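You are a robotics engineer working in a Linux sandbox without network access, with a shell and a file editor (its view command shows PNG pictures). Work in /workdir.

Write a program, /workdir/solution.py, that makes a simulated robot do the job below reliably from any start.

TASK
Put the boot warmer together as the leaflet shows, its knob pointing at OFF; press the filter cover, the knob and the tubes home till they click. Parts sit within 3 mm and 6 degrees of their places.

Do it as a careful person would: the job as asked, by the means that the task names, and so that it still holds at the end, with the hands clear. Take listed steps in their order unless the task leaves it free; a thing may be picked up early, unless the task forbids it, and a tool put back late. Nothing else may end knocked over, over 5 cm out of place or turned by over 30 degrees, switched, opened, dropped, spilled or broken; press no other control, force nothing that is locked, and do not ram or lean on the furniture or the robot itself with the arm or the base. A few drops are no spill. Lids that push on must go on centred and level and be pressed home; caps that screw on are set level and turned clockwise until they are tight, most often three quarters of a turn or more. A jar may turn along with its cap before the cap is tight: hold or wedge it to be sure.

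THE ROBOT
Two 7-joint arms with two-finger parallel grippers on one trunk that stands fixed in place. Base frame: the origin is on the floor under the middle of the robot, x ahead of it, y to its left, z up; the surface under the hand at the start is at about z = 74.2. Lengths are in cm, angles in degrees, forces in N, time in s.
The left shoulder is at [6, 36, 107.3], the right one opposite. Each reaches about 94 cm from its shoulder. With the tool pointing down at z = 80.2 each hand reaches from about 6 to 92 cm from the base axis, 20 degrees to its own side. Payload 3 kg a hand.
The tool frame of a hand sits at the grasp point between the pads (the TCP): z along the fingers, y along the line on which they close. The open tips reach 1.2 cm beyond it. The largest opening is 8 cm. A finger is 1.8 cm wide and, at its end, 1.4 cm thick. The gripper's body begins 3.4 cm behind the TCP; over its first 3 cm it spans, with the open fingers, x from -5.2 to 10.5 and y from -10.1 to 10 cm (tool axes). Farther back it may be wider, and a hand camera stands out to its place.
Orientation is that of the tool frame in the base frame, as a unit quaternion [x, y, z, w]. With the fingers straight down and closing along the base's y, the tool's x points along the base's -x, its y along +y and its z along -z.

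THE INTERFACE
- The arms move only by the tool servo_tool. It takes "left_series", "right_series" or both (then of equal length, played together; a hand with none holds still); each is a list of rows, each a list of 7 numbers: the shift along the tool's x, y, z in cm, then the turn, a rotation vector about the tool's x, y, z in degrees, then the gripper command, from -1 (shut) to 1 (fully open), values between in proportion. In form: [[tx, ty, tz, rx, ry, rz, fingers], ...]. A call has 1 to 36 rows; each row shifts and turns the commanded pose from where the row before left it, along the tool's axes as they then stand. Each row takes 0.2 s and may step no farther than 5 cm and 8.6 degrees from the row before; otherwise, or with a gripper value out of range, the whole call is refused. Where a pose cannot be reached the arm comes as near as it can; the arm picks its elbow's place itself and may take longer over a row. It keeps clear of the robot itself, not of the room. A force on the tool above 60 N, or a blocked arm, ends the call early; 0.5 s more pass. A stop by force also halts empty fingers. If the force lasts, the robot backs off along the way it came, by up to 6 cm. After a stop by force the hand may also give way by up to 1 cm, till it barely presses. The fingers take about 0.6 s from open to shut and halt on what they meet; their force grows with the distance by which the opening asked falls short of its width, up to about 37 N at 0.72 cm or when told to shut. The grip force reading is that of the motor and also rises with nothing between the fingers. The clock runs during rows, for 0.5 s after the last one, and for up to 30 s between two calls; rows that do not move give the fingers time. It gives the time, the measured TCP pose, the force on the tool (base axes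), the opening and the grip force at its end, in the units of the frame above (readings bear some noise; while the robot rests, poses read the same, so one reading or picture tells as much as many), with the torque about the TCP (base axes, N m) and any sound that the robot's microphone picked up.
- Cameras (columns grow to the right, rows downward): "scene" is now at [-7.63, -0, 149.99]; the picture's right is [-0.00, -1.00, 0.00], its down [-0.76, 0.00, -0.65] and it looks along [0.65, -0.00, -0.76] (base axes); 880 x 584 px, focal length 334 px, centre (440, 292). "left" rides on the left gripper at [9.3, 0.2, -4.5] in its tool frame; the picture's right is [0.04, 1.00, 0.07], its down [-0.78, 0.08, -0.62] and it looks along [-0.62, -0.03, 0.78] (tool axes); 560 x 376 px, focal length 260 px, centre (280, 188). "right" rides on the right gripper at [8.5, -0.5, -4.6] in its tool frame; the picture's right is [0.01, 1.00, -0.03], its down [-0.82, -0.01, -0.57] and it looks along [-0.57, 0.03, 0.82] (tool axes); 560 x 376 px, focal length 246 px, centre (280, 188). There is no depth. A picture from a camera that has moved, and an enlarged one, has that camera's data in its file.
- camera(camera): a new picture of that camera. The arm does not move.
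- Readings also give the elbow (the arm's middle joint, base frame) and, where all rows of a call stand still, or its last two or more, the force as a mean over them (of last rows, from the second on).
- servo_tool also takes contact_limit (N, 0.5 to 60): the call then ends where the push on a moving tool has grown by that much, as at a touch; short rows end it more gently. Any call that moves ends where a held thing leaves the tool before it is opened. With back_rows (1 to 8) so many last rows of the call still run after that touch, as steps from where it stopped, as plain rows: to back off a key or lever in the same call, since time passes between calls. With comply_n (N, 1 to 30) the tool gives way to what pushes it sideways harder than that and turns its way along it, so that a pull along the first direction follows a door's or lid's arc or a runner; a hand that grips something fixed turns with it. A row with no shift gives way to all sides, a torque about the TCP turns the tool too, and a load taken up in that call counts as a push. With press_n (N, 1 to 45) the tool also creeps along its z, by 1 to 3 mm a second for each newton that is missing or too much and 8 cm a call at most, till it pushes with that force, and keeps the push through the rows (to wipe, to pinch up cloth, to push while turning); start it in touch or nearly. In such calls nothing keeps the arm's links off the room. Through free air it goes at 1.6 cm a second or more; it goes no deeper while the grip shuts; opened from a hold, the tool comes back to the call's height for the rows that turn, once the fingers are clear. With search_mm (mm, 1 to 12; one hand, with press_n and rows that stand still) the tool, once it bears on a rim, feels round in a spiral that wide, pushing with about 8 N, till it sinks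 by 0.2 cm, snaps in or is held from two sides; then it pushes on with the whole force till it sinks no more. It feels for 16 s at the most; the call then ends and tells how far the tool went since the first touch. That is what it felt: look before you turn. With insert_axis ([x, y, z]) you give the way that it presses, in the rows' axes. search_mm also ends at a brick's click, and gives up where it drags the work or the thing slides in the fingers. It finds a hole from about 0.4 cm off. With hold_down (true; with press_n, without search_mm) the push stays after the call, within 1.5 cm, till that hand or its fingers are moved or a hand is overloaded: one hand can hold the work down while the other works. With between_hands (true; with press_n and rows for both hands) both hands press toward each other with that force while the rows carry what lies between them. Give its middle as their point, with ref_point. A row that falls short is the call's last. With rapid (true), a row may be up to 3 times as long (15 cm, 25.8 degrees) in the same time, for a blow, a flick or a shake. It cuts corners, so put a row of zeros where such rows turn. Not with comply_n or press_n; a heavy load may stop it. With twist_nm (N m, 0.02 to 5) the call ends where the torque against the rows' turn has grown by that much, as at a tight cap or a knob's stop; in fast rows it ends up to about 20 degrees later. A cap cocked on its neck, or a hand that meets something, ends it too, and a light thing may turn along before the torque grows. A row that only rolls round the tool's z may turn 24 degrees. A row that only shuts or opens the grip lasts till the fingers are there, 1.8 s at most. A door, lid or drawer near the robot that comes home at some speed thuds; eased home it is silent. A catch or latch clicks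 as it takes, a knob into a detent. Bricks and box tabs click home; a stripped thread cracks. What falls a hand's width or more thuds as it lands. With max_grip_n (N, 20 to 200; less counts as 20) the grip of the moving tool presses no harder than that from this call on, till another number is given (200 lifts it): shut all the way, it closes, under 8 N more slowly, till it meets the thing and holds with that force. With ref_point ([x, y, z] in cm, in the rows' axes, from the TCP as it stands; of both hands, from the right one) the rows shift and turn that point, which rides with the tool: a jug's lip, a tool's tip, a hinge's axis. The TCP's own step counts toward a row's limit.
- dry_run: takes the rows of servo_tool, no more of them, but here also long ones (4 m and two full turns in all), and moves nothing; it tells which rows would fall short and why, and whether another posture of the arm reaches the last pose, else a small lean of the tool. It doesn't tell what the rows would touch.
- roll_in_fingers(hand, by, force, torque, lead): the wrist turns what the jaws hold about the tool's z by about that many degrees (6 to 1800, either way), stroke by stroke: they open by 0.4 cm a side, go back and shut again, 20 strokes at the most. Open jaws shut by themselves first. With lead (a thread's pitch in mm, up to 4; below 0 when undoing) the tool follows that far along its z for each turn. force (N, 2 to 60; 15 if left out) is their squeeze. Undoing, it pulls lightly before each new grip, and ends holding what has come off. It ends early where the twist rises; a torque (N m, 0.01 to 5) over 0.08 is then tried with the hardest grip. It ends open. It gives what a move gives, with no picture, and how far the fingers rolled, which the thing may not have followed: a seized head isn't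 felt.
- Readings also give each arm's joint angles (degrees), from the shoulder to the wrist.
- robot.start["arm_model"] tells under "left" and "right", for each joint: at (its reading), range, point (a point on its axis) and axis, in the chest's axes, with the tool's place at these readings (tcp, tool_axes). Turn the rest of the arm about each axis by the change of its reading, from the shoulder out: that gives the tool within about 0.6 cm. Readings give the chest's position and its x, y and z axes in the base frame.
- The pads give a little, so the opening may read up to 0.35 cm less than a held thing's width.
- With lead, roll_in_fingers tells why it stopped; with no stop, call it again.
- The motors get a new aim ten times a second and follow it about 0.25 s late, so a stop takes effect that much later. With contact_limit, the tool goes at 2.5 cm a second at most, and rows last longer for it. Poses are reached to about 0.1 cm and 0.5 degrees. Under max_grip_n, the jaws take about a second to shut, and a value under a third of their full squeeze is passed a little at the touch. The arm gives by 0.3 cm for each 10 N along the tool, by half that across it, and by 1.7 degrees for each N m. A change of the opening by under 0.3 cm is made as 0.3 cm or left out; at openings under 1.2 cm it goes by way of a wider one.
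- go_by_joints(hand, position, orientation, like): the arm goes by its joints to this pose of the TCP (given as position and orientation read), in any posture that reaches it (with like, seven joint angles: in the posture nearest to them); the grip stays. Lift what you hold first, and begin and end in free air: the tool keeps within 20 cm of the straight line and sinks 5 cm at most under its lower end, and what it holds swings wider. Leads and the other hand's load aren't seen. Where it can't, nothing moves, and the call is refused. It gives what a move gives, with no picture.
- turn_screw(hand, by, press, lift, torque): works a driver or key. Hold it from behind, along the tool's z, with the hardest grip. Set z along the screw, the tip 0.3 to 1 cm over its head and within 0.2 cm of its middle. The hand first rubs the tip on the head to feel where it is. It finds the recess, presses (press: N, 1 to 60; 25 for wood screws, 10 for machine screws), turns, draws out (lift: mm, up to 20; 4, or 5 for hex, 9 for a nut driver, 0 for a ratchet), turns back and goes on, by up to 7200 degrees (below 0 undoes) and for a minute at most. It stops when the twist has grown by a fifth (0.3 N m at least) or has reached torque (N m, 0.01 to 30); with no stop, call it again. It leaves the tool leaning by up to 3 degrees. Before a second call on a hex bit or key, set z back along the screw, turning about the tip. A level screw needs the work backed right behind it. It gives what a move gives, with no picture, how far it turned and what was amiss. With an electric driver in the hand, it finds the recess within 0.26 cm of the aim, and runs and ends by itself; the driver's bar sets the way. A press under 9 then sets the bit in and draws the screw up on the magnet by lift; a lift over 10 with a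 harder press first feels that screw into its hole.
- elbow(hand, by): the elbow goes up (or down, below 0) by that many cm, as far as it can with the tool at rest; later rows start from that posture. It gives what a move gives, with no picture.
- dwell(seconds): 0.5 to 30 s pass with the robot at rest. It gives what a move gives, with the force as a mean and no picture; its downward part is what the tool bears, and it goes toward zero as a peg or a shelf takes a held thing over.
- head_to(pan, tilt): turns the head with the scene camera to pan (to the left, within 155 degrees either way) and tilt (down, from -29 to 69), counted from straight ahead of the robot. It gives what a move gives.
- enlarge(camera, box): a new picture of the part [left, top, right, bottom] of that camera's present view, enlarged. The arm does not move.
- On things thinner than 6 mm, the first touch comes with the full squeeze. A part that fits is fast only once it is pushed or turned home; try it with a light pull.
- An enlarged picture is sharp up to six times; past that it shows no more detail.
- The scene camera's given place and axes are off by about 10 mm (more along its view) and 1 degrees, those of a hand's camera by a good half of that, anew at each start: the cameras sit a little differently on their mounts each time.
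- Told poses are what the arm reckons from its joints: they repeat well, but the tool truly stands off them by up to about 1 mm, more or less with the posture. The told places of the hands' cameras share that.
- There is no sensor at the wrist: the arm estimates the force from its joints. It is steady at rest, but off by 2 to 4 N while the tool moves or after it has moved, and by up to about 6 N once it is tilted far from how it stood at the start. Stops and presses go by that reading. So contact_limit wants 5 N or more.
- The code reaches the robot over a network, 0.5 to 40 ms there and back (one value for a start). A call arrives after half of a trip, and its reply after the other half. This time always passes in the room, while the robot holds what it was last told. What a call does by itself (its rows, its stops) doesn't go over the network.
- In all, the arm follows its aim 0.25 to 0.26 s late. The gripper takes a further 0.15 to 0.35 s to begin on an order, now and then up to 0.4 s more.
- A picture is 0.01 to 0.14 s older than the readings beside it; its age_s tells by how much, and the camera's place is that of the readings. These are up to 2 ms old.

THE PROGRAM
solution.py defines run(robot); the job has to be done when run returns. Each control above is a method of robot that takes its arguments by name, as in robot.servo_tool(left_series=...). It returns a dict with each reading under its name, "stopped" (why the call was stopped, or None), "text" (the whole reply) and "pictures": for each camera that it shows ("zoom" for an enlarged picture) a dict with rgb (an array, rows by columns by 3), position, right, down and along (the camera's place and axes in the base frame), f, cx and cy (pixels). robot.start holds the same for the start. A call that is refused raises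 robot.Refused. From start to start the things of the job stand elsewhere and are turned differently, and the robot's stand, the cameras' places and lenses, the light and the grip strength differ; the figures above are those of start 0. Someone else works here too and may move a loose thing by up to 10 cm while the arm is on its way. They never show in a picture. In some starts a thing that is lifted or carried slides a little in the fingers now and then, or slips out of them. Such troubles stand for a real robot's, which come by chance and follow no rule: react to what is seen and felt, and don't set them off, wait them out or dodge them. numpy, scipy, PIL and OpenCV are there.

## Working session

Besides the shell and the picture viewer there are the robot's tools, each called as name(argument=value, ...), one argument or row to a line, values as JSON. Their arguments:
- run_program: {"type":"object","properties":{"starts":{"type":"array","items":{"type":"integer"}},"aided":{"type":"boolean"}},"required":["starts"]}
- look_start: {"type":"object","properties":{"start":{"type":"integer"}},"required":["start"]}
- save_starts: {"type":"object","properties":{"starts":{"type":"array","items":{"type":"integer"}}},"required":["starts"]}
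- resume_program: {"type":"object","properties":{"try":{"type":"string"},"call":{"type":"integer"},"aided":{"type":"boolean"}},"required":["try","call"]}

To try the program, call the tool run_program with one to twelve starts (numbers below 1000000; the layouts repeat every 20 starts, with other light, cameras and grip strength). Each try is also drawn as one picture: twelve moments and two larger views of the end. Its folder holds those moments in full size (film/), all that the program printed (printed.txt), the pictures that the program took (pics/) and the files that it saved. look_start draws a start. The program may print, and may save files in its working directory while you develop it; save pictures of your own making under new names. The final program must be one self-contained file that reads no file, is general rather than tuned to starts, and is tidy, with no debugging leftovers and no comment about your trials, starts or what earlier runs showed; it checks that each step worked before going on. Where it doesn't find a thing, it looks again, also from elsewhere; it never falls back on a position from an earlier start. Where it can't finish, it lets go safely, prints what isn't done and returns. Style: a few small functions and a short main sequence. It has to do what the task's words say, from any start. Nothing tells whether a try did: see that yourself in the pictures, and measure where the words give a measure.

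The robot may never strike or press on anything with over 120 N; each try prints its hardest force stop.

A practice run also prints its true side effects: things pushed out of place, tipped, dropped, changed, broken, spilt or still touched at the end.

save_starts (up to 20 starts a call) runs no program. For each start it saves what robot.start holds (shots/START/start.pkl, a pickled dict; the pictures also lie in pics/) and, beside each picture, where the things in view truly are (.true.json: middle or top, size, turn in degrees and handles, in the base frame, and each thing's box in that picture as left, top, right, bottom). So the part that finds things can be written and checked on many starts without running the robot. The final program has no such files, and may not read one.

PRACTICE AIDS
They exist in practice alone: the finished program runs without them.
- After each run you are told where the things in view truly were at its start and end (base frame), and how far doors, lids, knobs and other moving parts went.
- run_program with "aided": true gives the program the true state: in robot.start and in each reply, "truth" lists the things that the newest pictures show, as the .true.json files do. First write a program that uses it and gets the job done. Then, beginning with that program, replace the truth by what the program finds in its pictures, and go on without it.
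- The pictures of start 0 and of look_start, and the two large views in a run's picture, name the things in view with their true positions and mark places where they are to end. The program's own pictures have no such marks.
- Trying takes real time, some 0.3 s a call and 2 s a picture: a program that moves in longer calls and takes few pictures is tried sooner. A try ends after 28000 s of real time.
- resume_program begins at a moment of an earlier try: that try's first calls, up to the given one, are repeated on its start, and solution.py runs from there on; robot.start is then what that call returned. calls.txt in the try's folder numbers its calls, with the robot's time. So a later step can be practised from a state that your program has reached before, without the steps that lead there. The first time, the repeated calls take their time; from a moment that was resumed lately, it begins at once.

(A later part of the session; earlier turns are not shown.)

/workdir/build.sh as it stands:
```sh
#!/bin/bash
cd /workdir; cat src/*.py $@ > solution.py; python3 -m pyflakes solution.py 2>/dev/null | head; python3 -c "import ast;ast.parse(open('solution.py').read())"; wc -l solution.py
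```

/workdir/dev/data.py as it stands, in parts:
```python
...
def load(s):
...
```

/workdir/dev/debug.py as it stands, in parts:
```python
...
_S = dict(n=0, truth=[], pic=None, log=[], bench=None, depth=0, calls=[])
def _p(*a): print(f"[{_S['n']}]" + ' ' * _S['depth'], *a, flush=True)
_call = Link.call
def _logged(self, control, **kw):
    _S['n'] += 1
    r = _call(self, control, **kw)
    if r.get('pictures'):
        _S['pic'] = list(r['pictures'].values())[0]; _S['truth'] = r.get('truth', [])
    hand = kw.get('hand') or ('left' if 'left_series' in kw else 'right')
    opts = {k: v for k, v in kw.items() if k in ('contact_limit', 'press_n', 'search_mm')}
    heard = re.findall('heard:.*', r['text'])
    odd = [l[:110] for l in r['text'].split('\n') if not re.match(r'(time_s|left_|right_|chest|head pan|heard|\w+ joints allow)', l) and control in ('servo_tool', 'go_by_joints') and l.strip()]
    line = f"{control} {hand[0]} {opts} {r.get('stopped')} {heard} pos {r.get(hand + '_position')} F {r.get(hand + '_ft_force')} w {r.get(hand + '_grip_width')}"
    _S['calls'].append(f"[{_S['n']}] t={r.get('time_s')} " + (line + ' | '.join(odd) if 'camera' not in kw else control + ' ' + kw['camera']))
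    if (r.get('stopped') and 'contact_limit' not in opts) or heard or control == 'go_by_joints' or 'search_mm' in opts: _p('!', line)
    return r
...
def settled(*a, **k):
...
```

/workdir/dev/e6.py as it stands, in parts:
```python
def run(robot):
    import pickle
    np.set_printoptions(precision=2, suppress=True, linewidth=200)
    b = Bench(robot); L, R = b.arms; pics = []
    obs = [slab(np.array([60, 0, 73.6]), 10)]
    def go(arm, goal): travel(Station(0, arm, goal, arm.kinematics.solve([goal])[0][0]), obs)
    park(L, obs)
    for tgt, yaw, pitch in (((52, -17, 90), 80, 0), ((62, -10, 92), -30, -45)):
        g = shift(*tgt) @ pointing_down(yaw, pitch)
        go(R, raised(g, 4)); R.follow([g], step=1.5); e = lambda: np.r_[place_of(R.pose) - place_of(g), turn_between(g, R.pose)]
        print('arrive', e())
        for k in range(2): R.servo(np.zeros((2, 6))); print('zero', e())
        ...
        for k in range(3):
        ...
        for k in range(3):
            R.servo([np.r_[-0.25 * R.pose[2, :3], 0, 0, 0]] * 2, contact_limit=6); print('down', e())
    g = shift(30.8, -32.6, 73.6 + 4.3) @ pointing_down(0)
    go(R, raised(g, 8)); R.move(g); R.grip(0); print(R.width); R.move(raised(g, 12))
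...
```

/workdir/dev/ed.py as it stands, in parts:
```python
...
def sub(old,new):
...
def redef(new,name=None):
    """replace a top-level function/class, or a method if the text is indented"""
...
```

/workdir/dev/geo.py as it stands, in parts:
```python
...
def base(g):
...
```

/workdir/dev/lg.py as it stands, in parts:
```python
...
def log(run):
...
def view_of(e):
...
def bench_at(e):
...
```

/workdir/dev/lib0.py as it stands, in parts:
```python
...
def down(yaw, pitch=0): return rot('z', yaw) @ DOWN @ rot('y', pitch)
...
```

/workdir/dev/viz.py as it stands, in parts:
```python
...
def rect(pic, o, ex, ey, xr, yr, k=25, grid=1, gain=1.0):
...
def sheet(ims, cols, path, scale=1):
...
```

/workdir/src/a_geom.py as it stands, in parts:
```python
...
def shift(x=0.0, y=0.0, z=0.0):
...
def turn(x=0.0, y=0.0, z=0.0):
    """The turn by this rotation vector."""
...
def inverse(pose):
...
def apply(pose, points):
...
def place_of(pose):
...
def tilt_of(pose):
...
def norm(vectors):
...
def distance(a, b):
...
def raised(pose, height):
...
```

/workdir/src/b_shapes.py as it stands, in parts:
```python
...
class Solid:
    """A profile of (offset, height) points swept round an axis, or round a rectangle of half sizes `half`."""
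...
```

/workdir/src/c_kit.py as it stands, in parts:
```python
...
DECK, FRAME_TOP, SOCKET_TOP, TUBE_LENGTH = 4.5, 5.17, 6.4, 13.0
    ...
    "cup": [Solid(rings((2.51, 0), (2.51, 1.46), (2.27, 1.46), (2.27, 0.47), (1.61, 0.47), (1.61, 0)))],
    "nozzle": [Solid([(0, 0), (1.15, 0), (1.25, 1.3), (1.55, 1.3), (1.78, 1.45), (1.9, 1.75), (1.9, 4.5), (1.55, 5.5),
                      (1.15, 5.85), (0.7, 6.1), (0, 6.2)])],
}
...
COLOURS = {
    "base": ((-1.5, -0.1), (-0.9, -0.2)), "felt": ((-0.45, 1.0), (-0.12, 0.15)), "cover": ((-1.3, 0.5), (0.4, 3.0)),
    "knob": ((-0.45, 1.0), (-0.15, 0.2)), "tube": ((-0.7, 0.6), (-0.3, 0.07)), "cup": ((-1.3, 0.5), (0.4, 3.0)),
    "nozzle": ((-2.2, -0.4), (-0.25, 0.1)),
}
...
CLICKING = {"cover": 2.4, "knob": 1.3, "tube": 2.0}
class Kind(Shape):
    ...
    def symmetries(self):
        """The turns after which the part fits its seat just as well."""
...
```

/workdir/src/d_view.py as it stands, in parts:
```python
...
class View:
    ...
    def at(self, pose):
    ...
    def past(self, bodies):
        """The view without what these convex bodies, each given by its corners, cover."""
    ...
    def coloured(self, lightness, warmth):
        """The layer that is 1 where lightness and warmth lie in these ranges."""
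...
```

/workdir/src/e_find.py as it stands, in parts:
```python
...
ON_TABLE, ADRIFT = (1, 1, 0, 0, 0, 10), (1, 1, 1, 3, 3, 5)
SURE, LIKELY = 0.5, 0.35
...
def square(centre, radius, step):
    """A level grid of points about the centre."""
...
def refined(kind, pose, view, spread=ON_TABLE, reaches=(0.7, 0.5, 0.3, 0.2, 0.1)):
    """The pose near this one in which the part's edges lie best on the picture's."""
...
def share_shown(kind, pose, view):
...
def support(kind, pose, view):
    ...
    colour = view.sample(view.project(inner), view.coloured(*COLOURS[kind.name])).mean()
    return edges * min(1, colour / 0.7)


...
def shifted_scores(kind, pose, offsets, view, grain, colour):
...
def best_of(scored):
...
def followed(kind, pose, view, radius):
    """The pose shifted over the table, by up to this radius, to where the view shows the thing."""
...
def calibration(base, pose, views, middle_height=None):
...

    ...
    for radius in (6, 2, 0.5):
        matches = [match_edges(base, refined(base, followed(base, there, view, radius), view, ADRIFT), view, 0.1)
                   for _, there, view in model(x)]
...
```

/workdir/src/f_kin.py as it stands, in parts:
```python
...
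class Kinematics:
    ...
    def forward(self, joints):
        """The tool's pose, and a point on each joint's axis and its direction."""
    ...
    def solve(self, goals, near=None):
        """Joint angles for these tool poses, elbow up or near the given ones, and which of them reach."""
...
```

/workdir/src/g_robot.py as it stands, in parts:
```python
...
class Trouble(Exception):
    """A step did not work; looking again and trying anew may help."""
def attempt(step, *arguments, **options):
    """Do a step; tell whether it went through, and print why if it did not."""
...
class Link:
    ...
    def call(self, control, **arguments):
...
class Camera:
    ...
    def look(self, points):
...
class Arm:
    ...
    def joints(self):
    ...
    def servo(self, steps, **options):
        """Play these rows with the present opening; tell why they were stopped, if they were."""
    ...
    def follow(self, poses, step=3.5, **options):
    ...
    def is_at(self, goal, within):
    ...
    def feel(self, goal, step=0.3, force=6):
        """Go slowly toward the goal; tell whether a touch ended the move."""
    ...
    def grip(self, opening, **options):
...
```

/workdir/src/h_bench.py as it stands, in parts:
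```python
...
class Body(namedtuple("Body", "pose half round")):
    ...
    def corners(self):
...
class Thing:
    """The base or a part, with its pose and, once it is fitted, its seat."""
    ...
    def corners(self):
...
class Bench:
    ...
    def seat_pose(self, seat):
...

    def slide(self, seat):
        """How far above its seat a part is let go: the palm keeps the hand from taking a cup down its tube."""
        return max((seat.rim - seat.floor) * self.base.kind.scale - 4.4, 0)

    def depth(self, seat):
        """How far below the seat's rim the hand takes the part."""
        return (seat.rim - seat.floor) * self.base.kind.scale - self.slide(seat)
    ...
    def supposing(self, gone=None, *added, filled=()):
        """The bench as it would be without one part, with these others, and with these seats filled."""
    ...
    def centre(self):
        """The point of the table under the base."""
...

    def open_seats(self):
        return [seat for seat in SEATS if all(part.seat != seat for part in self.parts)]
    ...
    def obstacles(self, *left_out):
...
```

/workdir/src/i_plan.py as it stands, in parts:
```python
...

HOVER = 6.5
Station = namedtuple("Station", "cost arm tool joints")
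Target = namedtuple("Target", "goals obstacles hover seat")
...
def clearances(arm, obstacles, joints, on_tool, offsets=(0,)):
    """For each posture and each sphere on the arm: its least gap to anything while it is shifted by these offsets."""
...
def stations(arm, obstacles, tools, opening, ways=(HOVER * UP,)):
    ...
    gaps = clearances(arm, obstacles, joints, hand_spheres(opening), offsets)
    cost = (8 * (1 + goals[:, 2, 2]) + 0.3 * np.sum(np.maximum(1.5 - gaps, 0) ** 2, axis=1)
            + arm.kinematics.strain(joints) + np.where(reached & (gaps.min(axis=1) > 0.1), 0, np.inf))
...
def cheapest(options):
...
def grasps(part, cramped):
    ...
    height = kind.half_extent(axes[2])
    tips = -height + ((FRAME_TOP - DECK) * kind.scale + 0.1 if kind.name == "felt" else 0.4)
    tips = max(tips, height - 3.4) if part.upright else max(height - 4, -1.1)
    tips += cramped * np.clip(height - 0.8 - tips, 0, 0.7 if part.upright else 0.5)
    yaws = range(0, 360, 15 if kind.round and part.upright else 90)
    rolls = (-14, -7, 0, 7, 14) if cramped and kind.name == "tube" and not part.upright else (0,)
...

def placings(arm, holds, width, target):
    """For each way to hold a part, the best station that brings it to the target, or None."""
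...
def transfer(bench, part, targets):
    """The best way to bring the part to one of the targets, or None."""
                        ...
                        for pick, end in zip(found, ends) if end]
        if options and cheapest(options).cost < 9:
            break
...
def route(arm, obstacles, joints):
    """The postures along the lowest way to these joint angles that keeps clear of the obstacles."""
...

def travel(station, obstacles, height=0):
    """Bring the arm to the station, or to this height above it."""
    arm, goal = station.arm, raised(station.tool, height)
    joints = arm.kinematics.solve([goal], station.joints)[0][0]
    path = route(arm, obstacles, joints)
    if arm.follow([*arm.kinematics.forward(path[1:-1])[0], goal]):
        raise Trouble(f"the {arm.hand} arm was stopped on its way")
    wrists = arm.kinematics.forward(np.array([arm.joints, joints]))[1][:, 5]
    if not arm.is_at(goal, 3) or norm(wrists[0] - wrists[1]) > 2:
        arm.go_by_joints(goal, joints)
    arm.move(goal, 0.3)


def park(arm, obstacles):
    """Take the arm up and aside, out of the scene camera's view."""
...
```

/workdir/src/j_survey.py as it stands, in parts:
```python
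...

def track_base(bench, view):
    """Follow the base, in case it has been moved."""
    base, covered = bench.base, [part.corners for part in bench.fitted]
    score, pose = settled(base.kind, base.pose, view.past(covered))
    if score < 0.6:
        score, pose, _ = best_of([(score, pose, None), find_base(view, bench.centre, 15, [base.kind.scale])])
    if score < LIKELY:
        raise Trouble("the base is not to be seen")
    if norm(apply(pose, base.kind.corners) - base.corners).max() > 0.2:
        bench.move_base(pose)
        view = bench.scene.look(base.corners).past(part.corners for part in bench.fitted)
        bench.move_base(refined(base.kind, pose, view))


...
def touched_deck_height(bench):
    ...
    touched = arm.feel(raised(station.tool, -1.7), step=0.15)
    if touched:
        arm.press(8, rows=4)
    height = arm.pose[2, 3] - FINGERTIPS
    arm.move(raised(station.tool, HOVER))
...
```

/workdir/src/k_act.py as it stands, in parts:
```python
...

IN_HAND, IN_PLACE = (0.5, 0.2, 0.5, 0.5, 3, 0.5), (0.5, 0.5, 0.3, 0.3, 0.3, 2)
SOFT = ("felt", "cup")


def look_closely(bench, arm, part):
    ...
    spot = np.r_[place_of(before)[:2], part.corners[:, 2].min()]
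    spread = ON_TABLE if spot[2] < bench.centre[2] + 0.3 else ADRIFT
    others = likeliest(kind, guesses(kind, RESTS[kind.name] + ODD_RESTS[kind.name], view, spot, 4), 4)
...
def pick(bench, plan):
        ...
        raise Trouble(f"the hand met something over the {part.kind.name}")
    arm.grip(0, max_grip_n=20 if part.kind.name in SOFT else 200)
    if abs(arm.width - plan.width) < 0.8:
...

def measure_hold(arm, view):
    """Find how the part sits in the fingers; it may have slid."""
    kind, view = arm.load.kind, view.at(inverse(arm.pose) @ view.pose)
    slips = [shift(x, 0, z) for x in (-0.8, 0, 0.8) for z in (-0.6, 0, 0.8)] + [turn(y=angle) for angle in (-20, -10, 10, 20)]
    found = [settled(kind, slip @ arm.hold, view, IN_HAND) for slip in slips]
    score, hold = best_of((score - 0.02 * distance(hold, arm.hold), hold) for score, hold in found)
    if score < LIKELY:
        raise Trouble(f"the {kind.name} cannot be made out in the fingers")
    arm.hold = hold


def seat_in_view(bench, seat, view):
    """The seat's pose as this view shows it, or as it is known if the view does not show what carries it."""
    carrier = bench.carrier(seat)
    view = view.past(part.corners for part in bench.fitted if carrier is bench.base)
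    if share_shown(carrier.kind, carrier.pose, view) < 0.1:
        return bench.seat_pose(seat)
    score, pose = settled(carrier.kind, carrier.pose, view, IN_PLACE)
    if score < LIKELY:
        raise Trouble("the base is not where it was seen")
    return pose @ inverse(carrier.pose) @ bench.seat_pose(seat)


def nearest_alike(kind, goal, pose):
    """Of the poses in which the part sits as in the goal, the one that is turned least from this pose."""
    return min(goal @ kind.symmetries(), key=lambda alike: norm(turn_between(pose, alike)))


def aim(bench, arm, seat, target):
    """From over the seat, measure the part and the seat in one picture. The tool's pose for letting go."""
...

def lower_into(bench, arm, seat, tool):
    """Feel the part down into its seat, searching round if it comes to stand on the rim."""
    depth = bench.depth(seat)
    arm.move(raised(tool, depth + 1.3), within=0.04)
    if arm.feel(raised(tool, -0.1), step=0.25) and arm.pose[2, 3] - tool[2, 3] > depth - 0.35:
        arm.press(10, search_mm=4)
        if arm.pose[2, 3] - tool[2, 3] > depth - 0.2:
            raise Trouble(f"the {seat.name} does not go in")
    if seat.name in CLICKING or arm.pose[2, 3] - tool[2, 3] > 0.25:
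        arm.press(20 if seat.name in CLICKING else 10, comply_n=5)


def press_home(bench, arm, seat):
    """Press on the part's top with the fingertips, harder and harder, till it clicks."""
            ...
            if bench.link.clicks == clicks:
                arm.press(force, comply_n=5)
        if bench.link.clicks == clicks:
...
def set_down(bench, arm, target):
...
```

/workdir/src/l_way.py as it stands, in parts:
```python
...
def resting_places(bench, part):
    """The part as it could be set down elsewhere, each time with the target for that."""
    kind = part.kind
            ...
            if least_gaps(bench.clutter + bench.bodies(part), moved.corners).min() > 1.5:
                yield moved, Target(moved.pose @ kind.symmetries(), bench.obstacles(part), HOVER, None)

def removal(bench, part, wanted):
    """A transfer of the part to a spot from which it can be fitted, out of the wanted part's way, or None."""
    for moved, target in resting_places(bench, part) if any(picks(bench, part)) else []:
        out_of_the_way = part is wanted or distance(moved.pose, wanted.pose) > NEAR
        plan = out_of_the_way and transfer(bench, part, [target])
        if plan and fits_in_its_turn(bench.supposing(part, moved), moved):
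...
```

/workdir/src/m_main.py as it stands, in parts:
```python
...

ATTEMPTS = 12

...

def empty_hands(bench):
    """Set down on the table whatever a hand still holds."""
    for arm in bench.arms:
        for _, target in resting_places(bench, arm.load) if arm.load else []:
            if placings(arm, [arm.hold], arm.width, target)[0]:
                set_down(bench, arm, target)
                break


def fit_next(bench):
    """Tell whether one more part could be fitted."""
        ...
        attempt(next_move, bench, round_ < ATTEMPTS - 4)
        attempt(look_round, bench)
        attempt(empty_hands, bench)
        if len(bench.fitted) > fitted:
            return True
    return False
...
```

run_program(
  starts=[1,9,16],
  aided=true,
)

```text
start 1: the program ran to its end; ended at 86 s after 44 calls; force stops 0; side effects: none; picture: runs/013_start1/film.png
truly, at the start (base frame, cm): boot warmer base middle [56.8, -14.5, 77.2], turned -7.0 degrees; felt filter middle [46.9, -28.8, 74.5], turned 38.0 degrees; drip cup middle [38.2, -9.3, 74.4], turned 163.0 degrees; nozzle middle [67.1, 4.5, 77.1], turned 177.0 degrees; drip cup middle [51.5, 18.0, 74.4], turned -166.0 degrees; nozzle middle [30.8, -32.6, 77.1], turned -36.0 degrees; filter cover middle [57.9, -28.3, 74.7], turned -148.0 degrees; timer knob middle [32.0, -11.8, 74.5], turned 118.0 degrees; air tube middle [47.5, 6.4, 75.4], turned -24.0 degrees; air tube middle [39.8, -38.0, 75.4], turned 84.0 degrees; worn sole brush middle [54.7, 27.4, 75.7], turned -106.0 degrees; leaflet middle [80.9, -16.3, 87.6], turned -94.0 degrees; light switch rocker middle [97.3, 4.5, 123.9], turned to 7.0 degrees (shut -7.0, open 7.0)
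truly, at the end (base frame, cm): boot warmer base middle [56.8, -14.5, 77.2], turned -7.0 degrees; felt filter middle [46.9, -28.8, 74.5], turned 38.0 degrees; drip cup middle [38.2, -9.3, 74.4], turned 163.0 degrees; nozzle middle [67.0, 4.5, 77.1], turned 177.0 degrees; drip cup middle [51.5, 18.0, 74.4], turned -166.0 degrees; nozzle middle [30.9, -32.6, 77.1], turned -34.0 degrees; filter cover middle [57.9, -28.3, 74.7], turned -148.0 degrees; timer knob middle [32.0, -11.8, 74.5], turned 118.0 degrees; air tube middle [47.5, 6.4, 75.4], turned -24.0 degrees; air tube middle [39.8, -38.0, 75.4], turned 84.0 degrees; thumb nut middle [45.7, 48.2, 77.0], turned -112.0 degrees; boot scraper middle [54.6, 44.7, 78.3], turned -112.0 degrees; new sole brush middle [54.6, 44.7, 76.4], turned -112.0 degrees
truly, parts that move: light switch rocker turns from -7 (shut) to 7 (open) degrees: 7 at the start, 7 to 7 on the way, 7 at the end
200 4.17 (4.17, [-0.1, -0.0, -1.0], 0) (4.17, [-0.1, 0.0, -1.1], 0) (4.17, [-0.1, 0.0, -1.1], 0) (4.17, [-0.1, 0.0, -1.0], 0) (4.17, [-0.1, -0.0, -1.1], 0)
20 4.17 (4.17, [0.1, -0.1, -1.1], 0) (4.17, [0.0, -0.0, -1.1], 0) (4.17, [0.0, -0.0, -1.1], 0) (4.17, [0.0, -0.0, -1.1], 0) (4.17, [0.0, -0.0, -1.1], 1)

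start 9: the program ran to its end; ended at 93 s after 41 calls; force stops 0; side effects: none; picture: runs/013_start9/film.png
truly, at the start (base frame, cm): boot warmer base middle [57.1, -9.2, 77.5], turned 6.0 degrees; felt filter middle [48.0, 14.3, 74.8], turned 111.0 degrees; drip cup middle [59.9, 5.6, 74.7], turned 51.0 degrees; nozzle middle [70.5, 18.4, 77.4], turned -91.0 degrees; drip cup middle [38.1, -10.5, 74.7], turned -94.0 degrees; nozzle middle [38.0, -19.8, 77.4], turned 52.0 degrees; filter cover middle [46.1, 3.0, 75.0], turned 43.0 degrees; timer knob middle [60.6, -34.1, 74.8], turned -140.0 degrees; air tube middle [49.5, 22.7, 75.6], turned 177.0 degrees; air tube middle [44.7, -27.9, 75.6], turned -1.0 degrees; worn sole brush middle [59.0, 31.3, 76.0], turned -92.0 degrees; thumb nut middle [61.4, 47.8, 77.4], turned -105.0 degrees; boot scraper middle [51.9, 50.3, 78.7], turned -105.0 degrees; new sole brush middle [51.9, 50.3, 76.8], turned -105.0 degrees; leaflet middle [84.8, 50.9, 88.1], turned -91.0 degrees; thumb nut middle [42.3, 52.8, 77.4], turned -105.0 degrees
truly, at the end (base frame, cm): boot warmer base middle [57.1, -9.2, 77.5], turned 6.0 degrees; felt filter middle [48.0, 14.3, 74.8], turned 111.0 degrees; drip cup middle [59.9, 5.6, 74.7], turned 51.0 degrees; nozzle middle [70.5, 18.4, 77.4], turned -91.0 degrees; drip cup middle [38.1, -10.5, 74.7], turned -94.0 degrees; nozzle middle [38.1, -19.9, 77.4], turned 52.0 degrees; filter cover middle [46.1, 3.0, 75.0], turned 43.0 degrees; timer knob middle [60.6, -34.1, 74.8], turned -140.0 degrees; air tube middle [49.5, 22.7, 75.6], turned 177.0 degrees; air tube middle [44.7, -27.9, 75.6], turned -1.0 degrees; thumb nut middle [42.3, 52.8, 77.4], turned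 -105.0 degrees; boot scraper middle [51.9, 50.3, 78.7], turned -105.0 degrees; new sole brush middle [51.9, 50.3, 76.8], turned -105.0 degrees; thumb nut middle [61.4, 47.8, 77.4], turned -105.0 degrees
200 4.11 (4.11, [-0.0, 0.0, -1.0], 0) (4.11, [0.0, 0.0, -1.0], 0) (4.11, [0.0, 0.0, -1.0], 0) (4.1, [0.0, 0.0, -1.0], 0) (4.1, [0.0, 0.1, -1.0], 0)
20 4.25 (4.25, [0.1, -0.1, -1.1], 0) (4.25, [0.0, 0.0, -1.1], 0) (4.25, [0.0, -0.0, -1.0], 0) (4.25, [-0.0, 0.1, -1.1], 0) (4.25, [0.0, -0.0, -1.1], 0)

start 16: the program ran to its end; ended at 93 s after 42 calls; force stops 0; side effects: none; picture: runs/013_start16/film.png
truly, at the start (base frame, cm): boot warmer base middle [60.6, -19.8, 77.0], turned -95.0 degrees; felt filter middle [43.3, 21.7, 74.4], turned -154.0 degrees; drip cup middle [38.9, -14.8, 74.3], turned 150.0 degrees; nozzle middle [64.1, 12.1, 76.9], turned 156.0 degrees; drip cup middle [45.2, -20.7, 74.3], turned -19.0 degrees; nozzle middle [45.4, -13.3, 76.9], turned 133.0 degrees; filter cover middle [47.3, -31.2, 74.6], turned 97.0 degrees; timer knob middle [43.6, 9.0, 74.4], turned -99.0 degrees; air tube middle [53.3, -1.7, 75.2], turned 84.0 degrees; air tube middle [65.4, -40.0, 75.2], turned 36.0 degrees; worn sole brush middle [55.6, 30.0, 75.6], turned -96.0 degrees
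truly, at the end (base frame, cm): boot warmer base middle [60.6, -19.8, 77.0], turned -95.0 degrees; felt filter middle [43.3, 21.7, 74.4], turned -154.0 degrees; drip cup middle [38.9, -14.8, 74.3], turned 150.0 degrees; nozzle middle [64.5, 17.0, 75.5], turned 169.0 degrees; drip cup middle [45.2, -20.7, 74.3], turned -19.0 degrees; nozzle middle [45.5, -13.3, 76.9], turned 130.0 degrees; filter cover middle [47.3, -31.2, 74.6], turned 97.0 degrees; timer knob middle [43.6, 9.0, 74.4], turned -99.0 degrees; air tube middle [53.3, -1.7, 75.2], turned 84.0 degrees; air tube middle [65.4, -40.0, 75.2], turned 36.0 degrees; thumb nut middle [52.1, 48.5, 76.9], turned -101.0 degrees; boot scraper middle [61.6, 46.6, 78.3], turned -101.0 degrees
200 3.86 (3.86, [-0.1, -0.1, -0.9], 1) (3.86, [-0.0, -0.1, -0.9], 1) (3.86, [-0.1, -0.1, -1.0], 1) (3.86, [-0.1, -0.1, -0.9], 1) (3.86, [0.0, -0.0, -0.9], 1)
20 4.07 (4.07, [-0.0, 0.0, -0.9], 0) (4.07, [-0.0, 0.1, -1.0], 0) (4.07, [-0.1, 0.0, -0.9], 0) (4.07, [-0.1, 0.0, -0.9], 0) (4.07, [-0.1, -0.1, -0.9], 0)
```

```bash
cd /workdir && python3 - <<'E'
s=open('dev/e6.py').read()
a=s.index("    for tgt, yaw, pitch"); b=s.index("    g = shift(30.8")
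s=s[:a]+s[b:]; s=s.replace("shift(30.8, -32.6, 73.6 + 4.3)","shift(38, -19.8, 73.9 + 4.5)")
open('dev/e6.py','w').write(s)
E
./build.sh dev/e6.py
```

```text
1702 solution.py
```

run_program(
  starts=[9],
  aided=true,
)

```text
start 9: the program ran to its end; ended at 38 s after 18 calls; force stops 0; side effects: warmer nozzle is still touched; picture: runs/014_start9/film.png
truly, at the start (base frame, cm): boot warmer base middle [57.1, -9.2, 77.5], turned 6.0 degrees; felt filter middle [48.0, 14.3, 74.8], turned 111.0 degrees; drip cup middle [59.9, 5.6, 74.7], turned 51.0 degrees; nozzle middle [70.5, 18.4, 77.4], turned -91.0 degrees; drip cup middle [38.1, -10.5, 74.7], turned -94.0 degrees; nozzle middle [38.0, -19.8, 77.4], turned 52.0 degrees; filter cover middle [46.1, 3.0, 75.0], turned 43.0 degrees; timer knob middle [60.6, -34.1, 74.8], turned -140.0 degrees; air tube middle [49.5, 22.7, 75.6], turned 177.0 degrees; air tube middle [44.7, -27.9, 75.6], turned -1.0 degrees; worn sole brush middle [59.0, 31.3, 76.0], turned -92.0 degrees; thumb nut middle [61.4, 47.8, 77.4], turned -105.0 degrees; boot scraper middle [51.9, 50.3, 78.7], turned -105.0 degrees; new sole brush middle [51.9, 50.3, 76.8], turned -105.0 degrees; leaflet middle [84.8, 50.9, 88.1], turned -91.0 degrees; thumb nut middle [42.3, 52.8, 77.4], turned -105.0 degrees
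truly, at the end (base frame, cm): boot warmer base middle [57.1, -9.2, 77.5], turned 6.0 degrees; felt filter middle [48.0, 14.3, 74.8], turned 111.0 degrees; drip cup middle [59.9, 5.6, 74.7], turned 51.0 degrees; nozzle middle [70.5, 18.4, 77.4], turned -91.0 degrees; drip cup middle [38.1, -10.5, 74.7], turned -94.0 degrees; nozzle middle [50.0, -10.0, 99.0], turned 142.0 degrees; filter cover middle [46.1, 3.0, 75.0], turned 43.0 degrees; timer knob middle [60.6, -34.1, 74.8], turned -140.0 degrees; air tube middle [49.5, 22.7, 75.6], turned 177.0 degrees; air tube middle [44.7, -27.9, 75.6], turned -1.0 degrees; worn sole brush middle [59.0, 31.3, 76.0], turned -92.0 degrees; leaflet middle [87.9, -1.7, 88.1], turned -95.0 degrees
4.26
4.26
4.25
```

```bash
cd /workdir/dev && cat > t8.py <<'E'
from data import *
from viz import rect
P=pickle.load(open(glob.glob('/workdir/runs/014*/log.pkl')[0],'rb')); ims=[]
for pic,pose,T,own in P:
    t=min([t for t in T if t['name']=='nozzle'],key=lambda t:norm(t['centre']-place_of(pose))); print(t)
    S=load(9)[2]; print(S)
    pic['rgb']=((pic['rgb']/255)**.5*255).astype(np.uint8)
    ims.append(rect(pic,np.array(t['centre'])-[0,0,3.1*S],np.array([S,0,0]),np.array([0,0,-S]),(-3.5,3.5),(-7.5,1),k=80,grid=.5))
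sheet(ims,2,'/tmp/v.png')
E
python3 t8.py
```

```text
{'name': 'nozzle', 'centre': [50.0, -9.9, 99.1], 'size': [4.3, 4.3, 7.2], 'yaw': 52.0, 'tilt': 0, 'foot_top_z': [95.5, 102.7]}
1.140625
{'name': 'nozzle', 'centre': [50.0, -10.0, 99.0], 'size': [4.3, 4.3, 7.2], 'yaw': 142.0, 'tilt': 0, 'foot_top_z': [95.4, 102.6]}
1.140625
```

View /tmp/v.png

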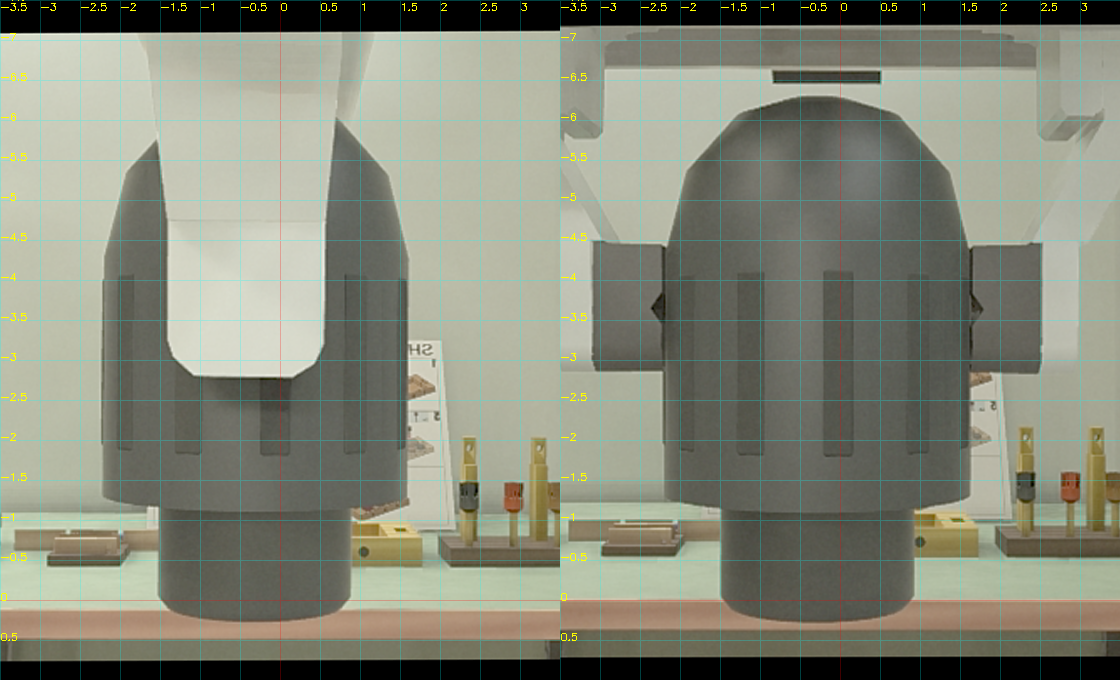

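```bash
cd /workdir/dev && python3 - <<'E'
from ed import *
sub('''[Solid([(0, 0), (1.15, 0), (1.25, 1.3), (1.55, 1.3), (1.78, 1.45), (1.9, 1.75), (1.9, 4.5), (1.55, 5.5),
                      (1.15, 5.85), (0.7, 6.1), (0, 6.2)])]''','''[Solid([(0, 0), (1.08, 0), (1.21, 0.12), (1.22, 1.3), (1.89, 1.3), (1.89, 4.25), (1.64, 5.33),
                      (1.0, 6.08), (0, 6.3)])]''')
sub('''    if touched:
        arm.press(8, rows=4)
''','')
redef('''
    def press(self, force, **options):
        """Push straight down."""
        self.servo(np.zeros((12, 6)), press_n=force, insert_axis=(-self.pose[2, :3]).tolist(), **options)
''')
redef('''
    def move(self, goal):
        """Go straight to the goal, and put right what is left of the way."""
        for _ in range(3):
            if not self.is_at(goal, 0.25) and self.follow([goal], step=1.5):
                break
        if not self.is_at(goal, 0.4):
            raise Trouble(f"the {self.hand} arm did not get to its goal")
''')
sub('''    tips = -height + ((FRAME_TOP - DECK) * kind.scale + 0.1 if kind.name == "felt" else 0.4)
    tips = max(tips, height - 3.4) if part.upright else max(height - 4, -1.1)
    tips += cramped * np.clip(height - 0.8 - tips, 0, 0.7 if part.upright else 0.5)
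''','''    tips = max(0.35 - height, height - 3.7) if part.upright else max(height - 4, -1.1)
    tips += cramped * {"felt": 0.2, "cover": 0.8}.get(kind.name, 0.5)
''')
sub("cost = (8 * (1 + goals[:, 2, 2]) + 0.3","lean = np.arccos(np.clip(-goals[:, 2, 2], -1, 1))\n    cost = (2 * lean + 3 * lean ** 2 + 0.3")
sub("cheapest(options).cost < 9","cheapest(options).cost < 12")
redef('''
def travel(station, obstacles, height=0):
    """Bring the arm to the station, or to this height above it, in a posture in which it can work there."""
    arm, goal = station.arm, raised(station.tool, height)
    (joints, joints_aloft), _ = arm.kinematics.solve([goal, raised(goal, ALOFT)], station.joints)
    path = route(arm, obstacles, joints)
    if arm.follow([*arm.kinematics.forward(path[1:-1])[0], goal]):
        raise Trouble(f"the {arm.hand} arm was stopped on its way")
    working, reached = arm.kinematics.solve([station.tool], arm.joints)
    if not (arm.is_at(goal, 3) and reached[0] and clearances(arm, obstacles, working, np.zeros((0, 4))).min() > -1):
        arm.follow([raised(arm.pose, ALOFT)])
        arm.go_by_joints(joints_aloft)
    arm.move(goal)
''')
sub("HOVER = 6.5","HOVER, ALOFT = 6.5, 14")
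redef('''
    def go_by_joints(self, joints):
        goal = self.kinematics.forward(joints)[0]
        self.link.call("go_by_joints", hand=self.hand, position=place_of(goal).tolist(), like=joints.tolist(),
                       orientation=Rotation.from_matrix(goal[:3, :3]).as_quat().tolist())
''')
redef('''
    def slide(self, seat):
        """How far above its seat a part is let go: the frame stops the fingertips, and the tube stops the palm."""
        depth = (seat.rim - seat.floor) * self.base.kind.scale
        return depth - {"felt": 0.3, "cup": 4.4}.get(seat.name, depth)
''')
sub('''    arm.grip(0, max_grip_n=20 if part.kind.name in SOFT else 200)''','''    arm.grip(plan.width - 0.25 if part.kind.name == "felt" else 0, max_grip_n=200 if part.kind.name in CLICKING else 20)''')
sub('''SOFT = ("felt", "cup")\n''','')
redef('''
def lower_into(bench, arm, seat, tool):
    """Feel the part down into its seat, searching round if it comes to stand on the rim."""
    depth = bench.depth(seat)
    arm.move(raised(tool, depth + 1.3))
    touched = arm.feel(raised(tool, -0.1), step=0.25)
    if touched and arm.pose[2, 3] - tool[2, 3] > depth - 0.35 and seat.name != "felt":
        arm.press(10, search_mm=4)
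        if arm.pose[2, 3] - tool[2, 3] > depth - 0.2:
            raise Trouble(f"the {seat.name} does not go in")
    if seat.name in CLICKING:
        arm.press(20, comply_n=7)
''')
sub("arm.press(force, comply_n=5)","arm.press(force, comply_n=7)")
redef('''
def empty_hands(bench):
    """Set down whatever a hand still holds: where it lay, or else on a free spot of the table."""
    for arm in bench.arms:
        if part := arm.load:
            places = [part] * bench.is_on_table(part) + list(resting_places(bench, part))
            targets = (table_target(bench, place) for place in places)
            if target := next((target for target in targets if placings(arm, [arm.hold], arm.width, target)[0]), None):
                set_down(bench, arm, target)
''')
sub('''def placings(''','''def table_target(bench, part):
    return Target(part.pose @ part.kind.symmetries(), bench.obstacles(), HOVER, None)


def placings(''')
sub('''    """The part as it could be set down elsewhere, each time with the target for that."""''','''    """The part as it could be set down elsewhere."""''')
sub("yield moved, Target(moved.pose @ kind.symmetries(), bench.obstacles(part), HOVER, None)","yield moved")
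sub("for moved, target in resting_places(bench, part) if any","for moved in resting_places(bench, part) if any")
sub("transfer(bench, part, [target])","transfer(bench, part, [table_target(bench.supposing(part), moved)])")
sub('''    def open_seats(self):''','''    def is_on_table(self, part):
        return bool(part.corners[:, 2].min() < self.centre[2] + 0.5)

    def open_seats(self):''')
sub("spread = ON_TABLE if spot[2] < bench.centre[2] + 0.3 else ADRIFT","spread = ON_TABLE if bench.is_on_table(part) else ADRIFT")
sub('''        attempt(look_round, bench)
        attempt(empty_hands, bench)
''','''        attempt(empty_hands, bench)
        attempt(look_round, bench)
''')
E
cat > t9.py <<'E'
from lg import *
L=log('011')
for e in L:
    b=bench_at(e); v=view_of(e)
    if e['tag']=='round' and e['n'] in (227,280,161,184):
        t=[t for t in e['truth'] if 'base' in t['name']][0]; v=v.past(p.corners for p in b.fitted)
        for nm,st in (('plain',b.base.pose),('foll',followed(b.base.kind,b.base.pose,v,2)),('foll12',followed(b.base.kind,b.base.pose,v,12))):
            s,p=settled(b.base.kind,st,v); print(e['n'],nm,round(s,2),place_of(p)-t['centre'])
    if e['tag']=='hold' and e['things'][0][0]=='nozzle':
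        k=b.kinds['nozzle']; t=min([t for t in e['truth'] if t['name']=='nozzle'],key=lambda t:norm(t['centre']-place_of(e['tool'])))
        for f in (1,.1,.03):
            s,h=settled(k,e['before'],v.at(inverse(e['tool'])@v.pose),np.multiply(IN_HAND,f)); p=e['tool']@h; print(e['n'],f,round(s,2),place_of(p)-t['centre'],round(tilt_of(p),1),t['tilt'],end=' | ')
        print()
        tube=min([p for p in b.fitted if p.kind.name=='tube'],key=lambda q:distance(q.pose,p)); w=v.past([apply(p,k.corners)])
        t=min([t for t in e['truth'] if 'tube' in t['name']],key=lambda t:norm(t['centre']-place_of(tube.pose)))
        for st in (tube.pose,followed(tube.kind,tube.pose,w,1.5)):
            s,q=settled(tube.kind,st,w,IN_PLACE); print('      tube',round(s,2),place_of(q)-t['centre'],end='')
        print()
E
python3 t9.py
```

```text
184 plain 0.9 [0.09 0.04 0.05]
184 foll 0.44 [-1.8   0.29  0.05]
184 foll12 0.37 [-2.21  0.34  0.05]
211 1 0.78 [ 0.02  0.02 -0.01] 0.2 0 | 211 0.1 0.79 [0.03 0.19 0.02] 0.3 0 | 211 0.03 0.65 [ 0.02  0.24 -0.01] 0.2 0 | 
      tube 0.85 [ 0.06  0.03 -0.05]      tube 0.85 [ 0.06  0.03 -0.05]
213 1 0.9 [0.04 0.27 0.07] 1.1 6 | 213 0.1 0.75 [0.03 0.45 0.22] 0.2 6 | 213 0.03 0.63 [0.03 0.49 0.27] 0.3 6 | 
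      tube 0.89 [ 0.06 -0.01 -0.12]      tube 0.89 [ 0.06 -0.02 -0.13]
227 plain 0.4 [ 0.09 -0.7   0.05]
227 foll 0.64 [ 0.18 -0.01  0.05]
227 foll12 0.26 [-2.08  0.32  0.05]
235 1 0.8 [-0.    0.11  0.16] 0.9 1 | 235 0.1 0.82 [0.03 0.15 0.04] 0.4 1 | 235 0.03 0.82 [0.03 0.15 0.03] 0.4 1 | 
      tube 0.34 [-0.07 -0.57  0.37]      tube 0.8 [ 0.03  0.12 -0.01]
237 1 0.77 [-0.03 -0.03  0.05] 0.7 5 | 237 0.1 0.58 [-0.12 -0.08 -0.04] 0.2 5 | 237 0.03 0.5 [-0.14 -0.09 -0.06] 0.3 5 | 
      tube 0.21 [ 0.15 -0.6   0.08]      tube 0.79 [ 0.05  0.12 -0.03]
252 1 0.81 [-0.02  0.11  0.1 ] 0.8 0 | 252 0.1 0.63 [0.05 0.02 0.04] 0.1 0 | 252 0.03 0.59 [ 0.03 -0.03  0.02] 0.2 0 | 
      tube 0.32 [ 0.03 -0.51  0.23]      tube 0.78 [ 0.04  0.18 -0.1 ]
264 1 0.86 [ 0.01  0.07 -0.03] 2.4 0 | 264 0.1 0.86 [ 0.    0.08 -0.04] 0.1 0 | 264 0.03 0.86 [ 0.    0.08 -0.05] 0.2 0 | 
      tube 0.89 [-0.03 -0.07 -0.22]      tube 0.89 [-0.02 -0.06 -0.21]
266 1 0.72 [0.08 0.16 0.03] 1.8 4 | 266 0.1 0.72 [0.09 0.22 0.02] 0.1 4 | 266 0.03 0.72 [0.1  0.24 0.02] 0.1 4 | 
      tube 0.89 [-0.05 -0.07 -0.22]      tube 0.89 [-0.04 -0.05 -0.21]
280 plain 0.43 [ 0.03 -0.76  0.05]
280 foll 0.87 [ 0.12 -0.01  0.05]
280 foll12 0.24 [-1.8   0.8   0.05]
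```

```bash
cd /workdir/dev && python3 - <<'E'
from ed import *
redef('''
def followed(things, view, radius, yaws=(0,)):
    """The level motion, within this radius and by one of these yaws, after which the things lie best on the view."""
    offsets, pivot = square(np.zeros(3), radius, 0.3), shift(*place_of(things[0].pose))
    grain = view.grain(max(1.2, 0.2 * view.focal / view.depth(place_of(pivot))))
    colours = {thing.kind: view.coloured(*COLOURS[thing.kind.name]) for thing in things}
    found = []
    for motion in (pivot @ turn(z=yaw) @ inverse(pivot) for yaw in yaws):
        scores = sum(shifted_scores(thing.kind, motion @ thing.pose, offsets, view, grain, colours[thing.kind])
                     * thing.kind.size.max() for thing in things)
        found.append((scores.max(), shift(*offsets[scores.argmax()]) @ motion))
    return best_of(found)[1]
''')
sub("refined(base, followed(base, there, view, radius), view, ADRIFT)","refined(base, followed([Thing(base, there)], view, radius) @ there, view, ADRIFT)")
redef('''
def track_base(bench, view):
    """Follow the base, in case it has been moved."""
    score, motion = bench.base_motion(view)
    if score < 0.75:
        rough = followed([bench.base] + bench.fitted, view, 13, range(-40, 41, 5))
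        score, motion = best_of([(score, motion), bench.base_motion(view, rough)])
    if score < SURE:
        raise Trouble("the base is not to be seen")
    if norm(apply(motion, bench.base.corners) - bench.base.corners).max() > 0.15:
        bench.move_base(motion)
        bench.move_base(bench.base_motion(bench.scene.look(bench.base.corners))[1])
''')
redef('''
    def base_motion(self, view, rough=np.eye(4), spread=ON_TABLE):
        """The support for the base in this view, and the motion that it has made, which is about the rough one."""
        view = view.past(apply(rough, part.corners) for part in self.fitted)
        score, pose = settled(self.base.kind, rough @ self.base.pose, view, spread)
        return score, pose @ inverse(self.base.pose)

    def move_base(self, motion):
        for thing in [self.base] + self.fitted:
            thing.pose = motion @ thing.pose
''','move_base')
redef('''
def seat_in_view(bench, seat, view):
    """The seat's pose as this view shows it, or as it is known if the view does not show what carries it."""
    carrier = bench.carrier(seat)
    if share_shown(carrier.kind, carrier.pose, view) < 0.1:
        return bench.seat_pose(seat)
    found = []
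    for rough in (np.eye(4), followed([carrier], view, 1.5)):
        if carrier is bench.base:
            found.append(bench.base_motion(view, rough, IN_PLACE))
        else:
            score, pose = settled(carrier.kind, rough @ carrier.pose, view, IN_PLACE)
            found.append((score, pose @ inverse(carrier.pose)))
    score, motion = best_of(found)
    if score < 0.45:
        raise Trouble("the base is not where it was seen")
    return motion @ bench.seat_pose(seat)
''')
redef('''
def measure_hold(arm, view):
    """Find how the part sits in the fingers; it may have slid or swung."""
    kind, view = arm.load.kind, view.at(inverse(arm.pose) @ view.pose)
    slips = [shift(x, 0, z) for x in (-0.8, 0, 0.8) for z in (-0.6, 0, 0.8)] + [turn(y=angle) for angle in (-20, -10, 10, 20)]
    found = [settled(kind, slip @ arm.hold, view, SWUNG) for slip in slips]
    found = [(score - 0.04 - 0.02 * distance(hold, arm.hold), hold) for score, hold in found]
    score, hold = best_of(found + [settled(kind, arm.hold, view, SLID)])
    if score < LIKELY:
        raise Trouble(f"the {kind.name} cannot be made out in the fingers")
    arm.hold = hold
''')
sub("IN_HAND, IN_PLACE = (0.5, 0.2, 0.5, 0.5, 3, 0.5), (0.5, 0.5, 0.3, 0.3, 0.3, 2)","SLID, SWUNG = (0.2, 0.2, 0.1, 0.1, 0.2, 0.2), (0.5, 0.2, 0.5, 0.5, 3, 0.5)\nIN_PLACE = (0.5, 0.5, 0.03, 0.1, 0.1, 2)")
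sub('''    return edges * min(1, colour / 0.7)''','''    return edges * np.interp(colour, (0.6, 0.95) if kind.name == "felt" else (0, 0.7), (0, 1))''')
s=open('debug.py').read()
s=s.replace('''def _p(*a): print(f"[{_S['n']}]" + ' ' * _S['depth'], *a, flush=True)''','''import builtins as _b
def print(*a):
    with open('my.txt', 'a') as f: _b.print(f"[{_S['n']}]", *a, file=f)
    if str(a[0]).startswith(('Not done', 'The boot', 'Trace', 'real')): _b.print(*a)
_p = print''').replace("r.get('stopped')} {heard}","(r.get('stopped') or '').split(';')[0][-60:]} {heard}").replace("|heard|","|heard|stops so far|stopped|")
s=s.replace("and 'contact_limit' not in opts)","and 'as was asked' not in r['stopped'])")
open('debug.py','w').write(s)
sub("ATTEMPTS = 12","ATTEMPTS = 8")
E
../build.sh dev/debug.py
```

```text
1799 solution.py
```

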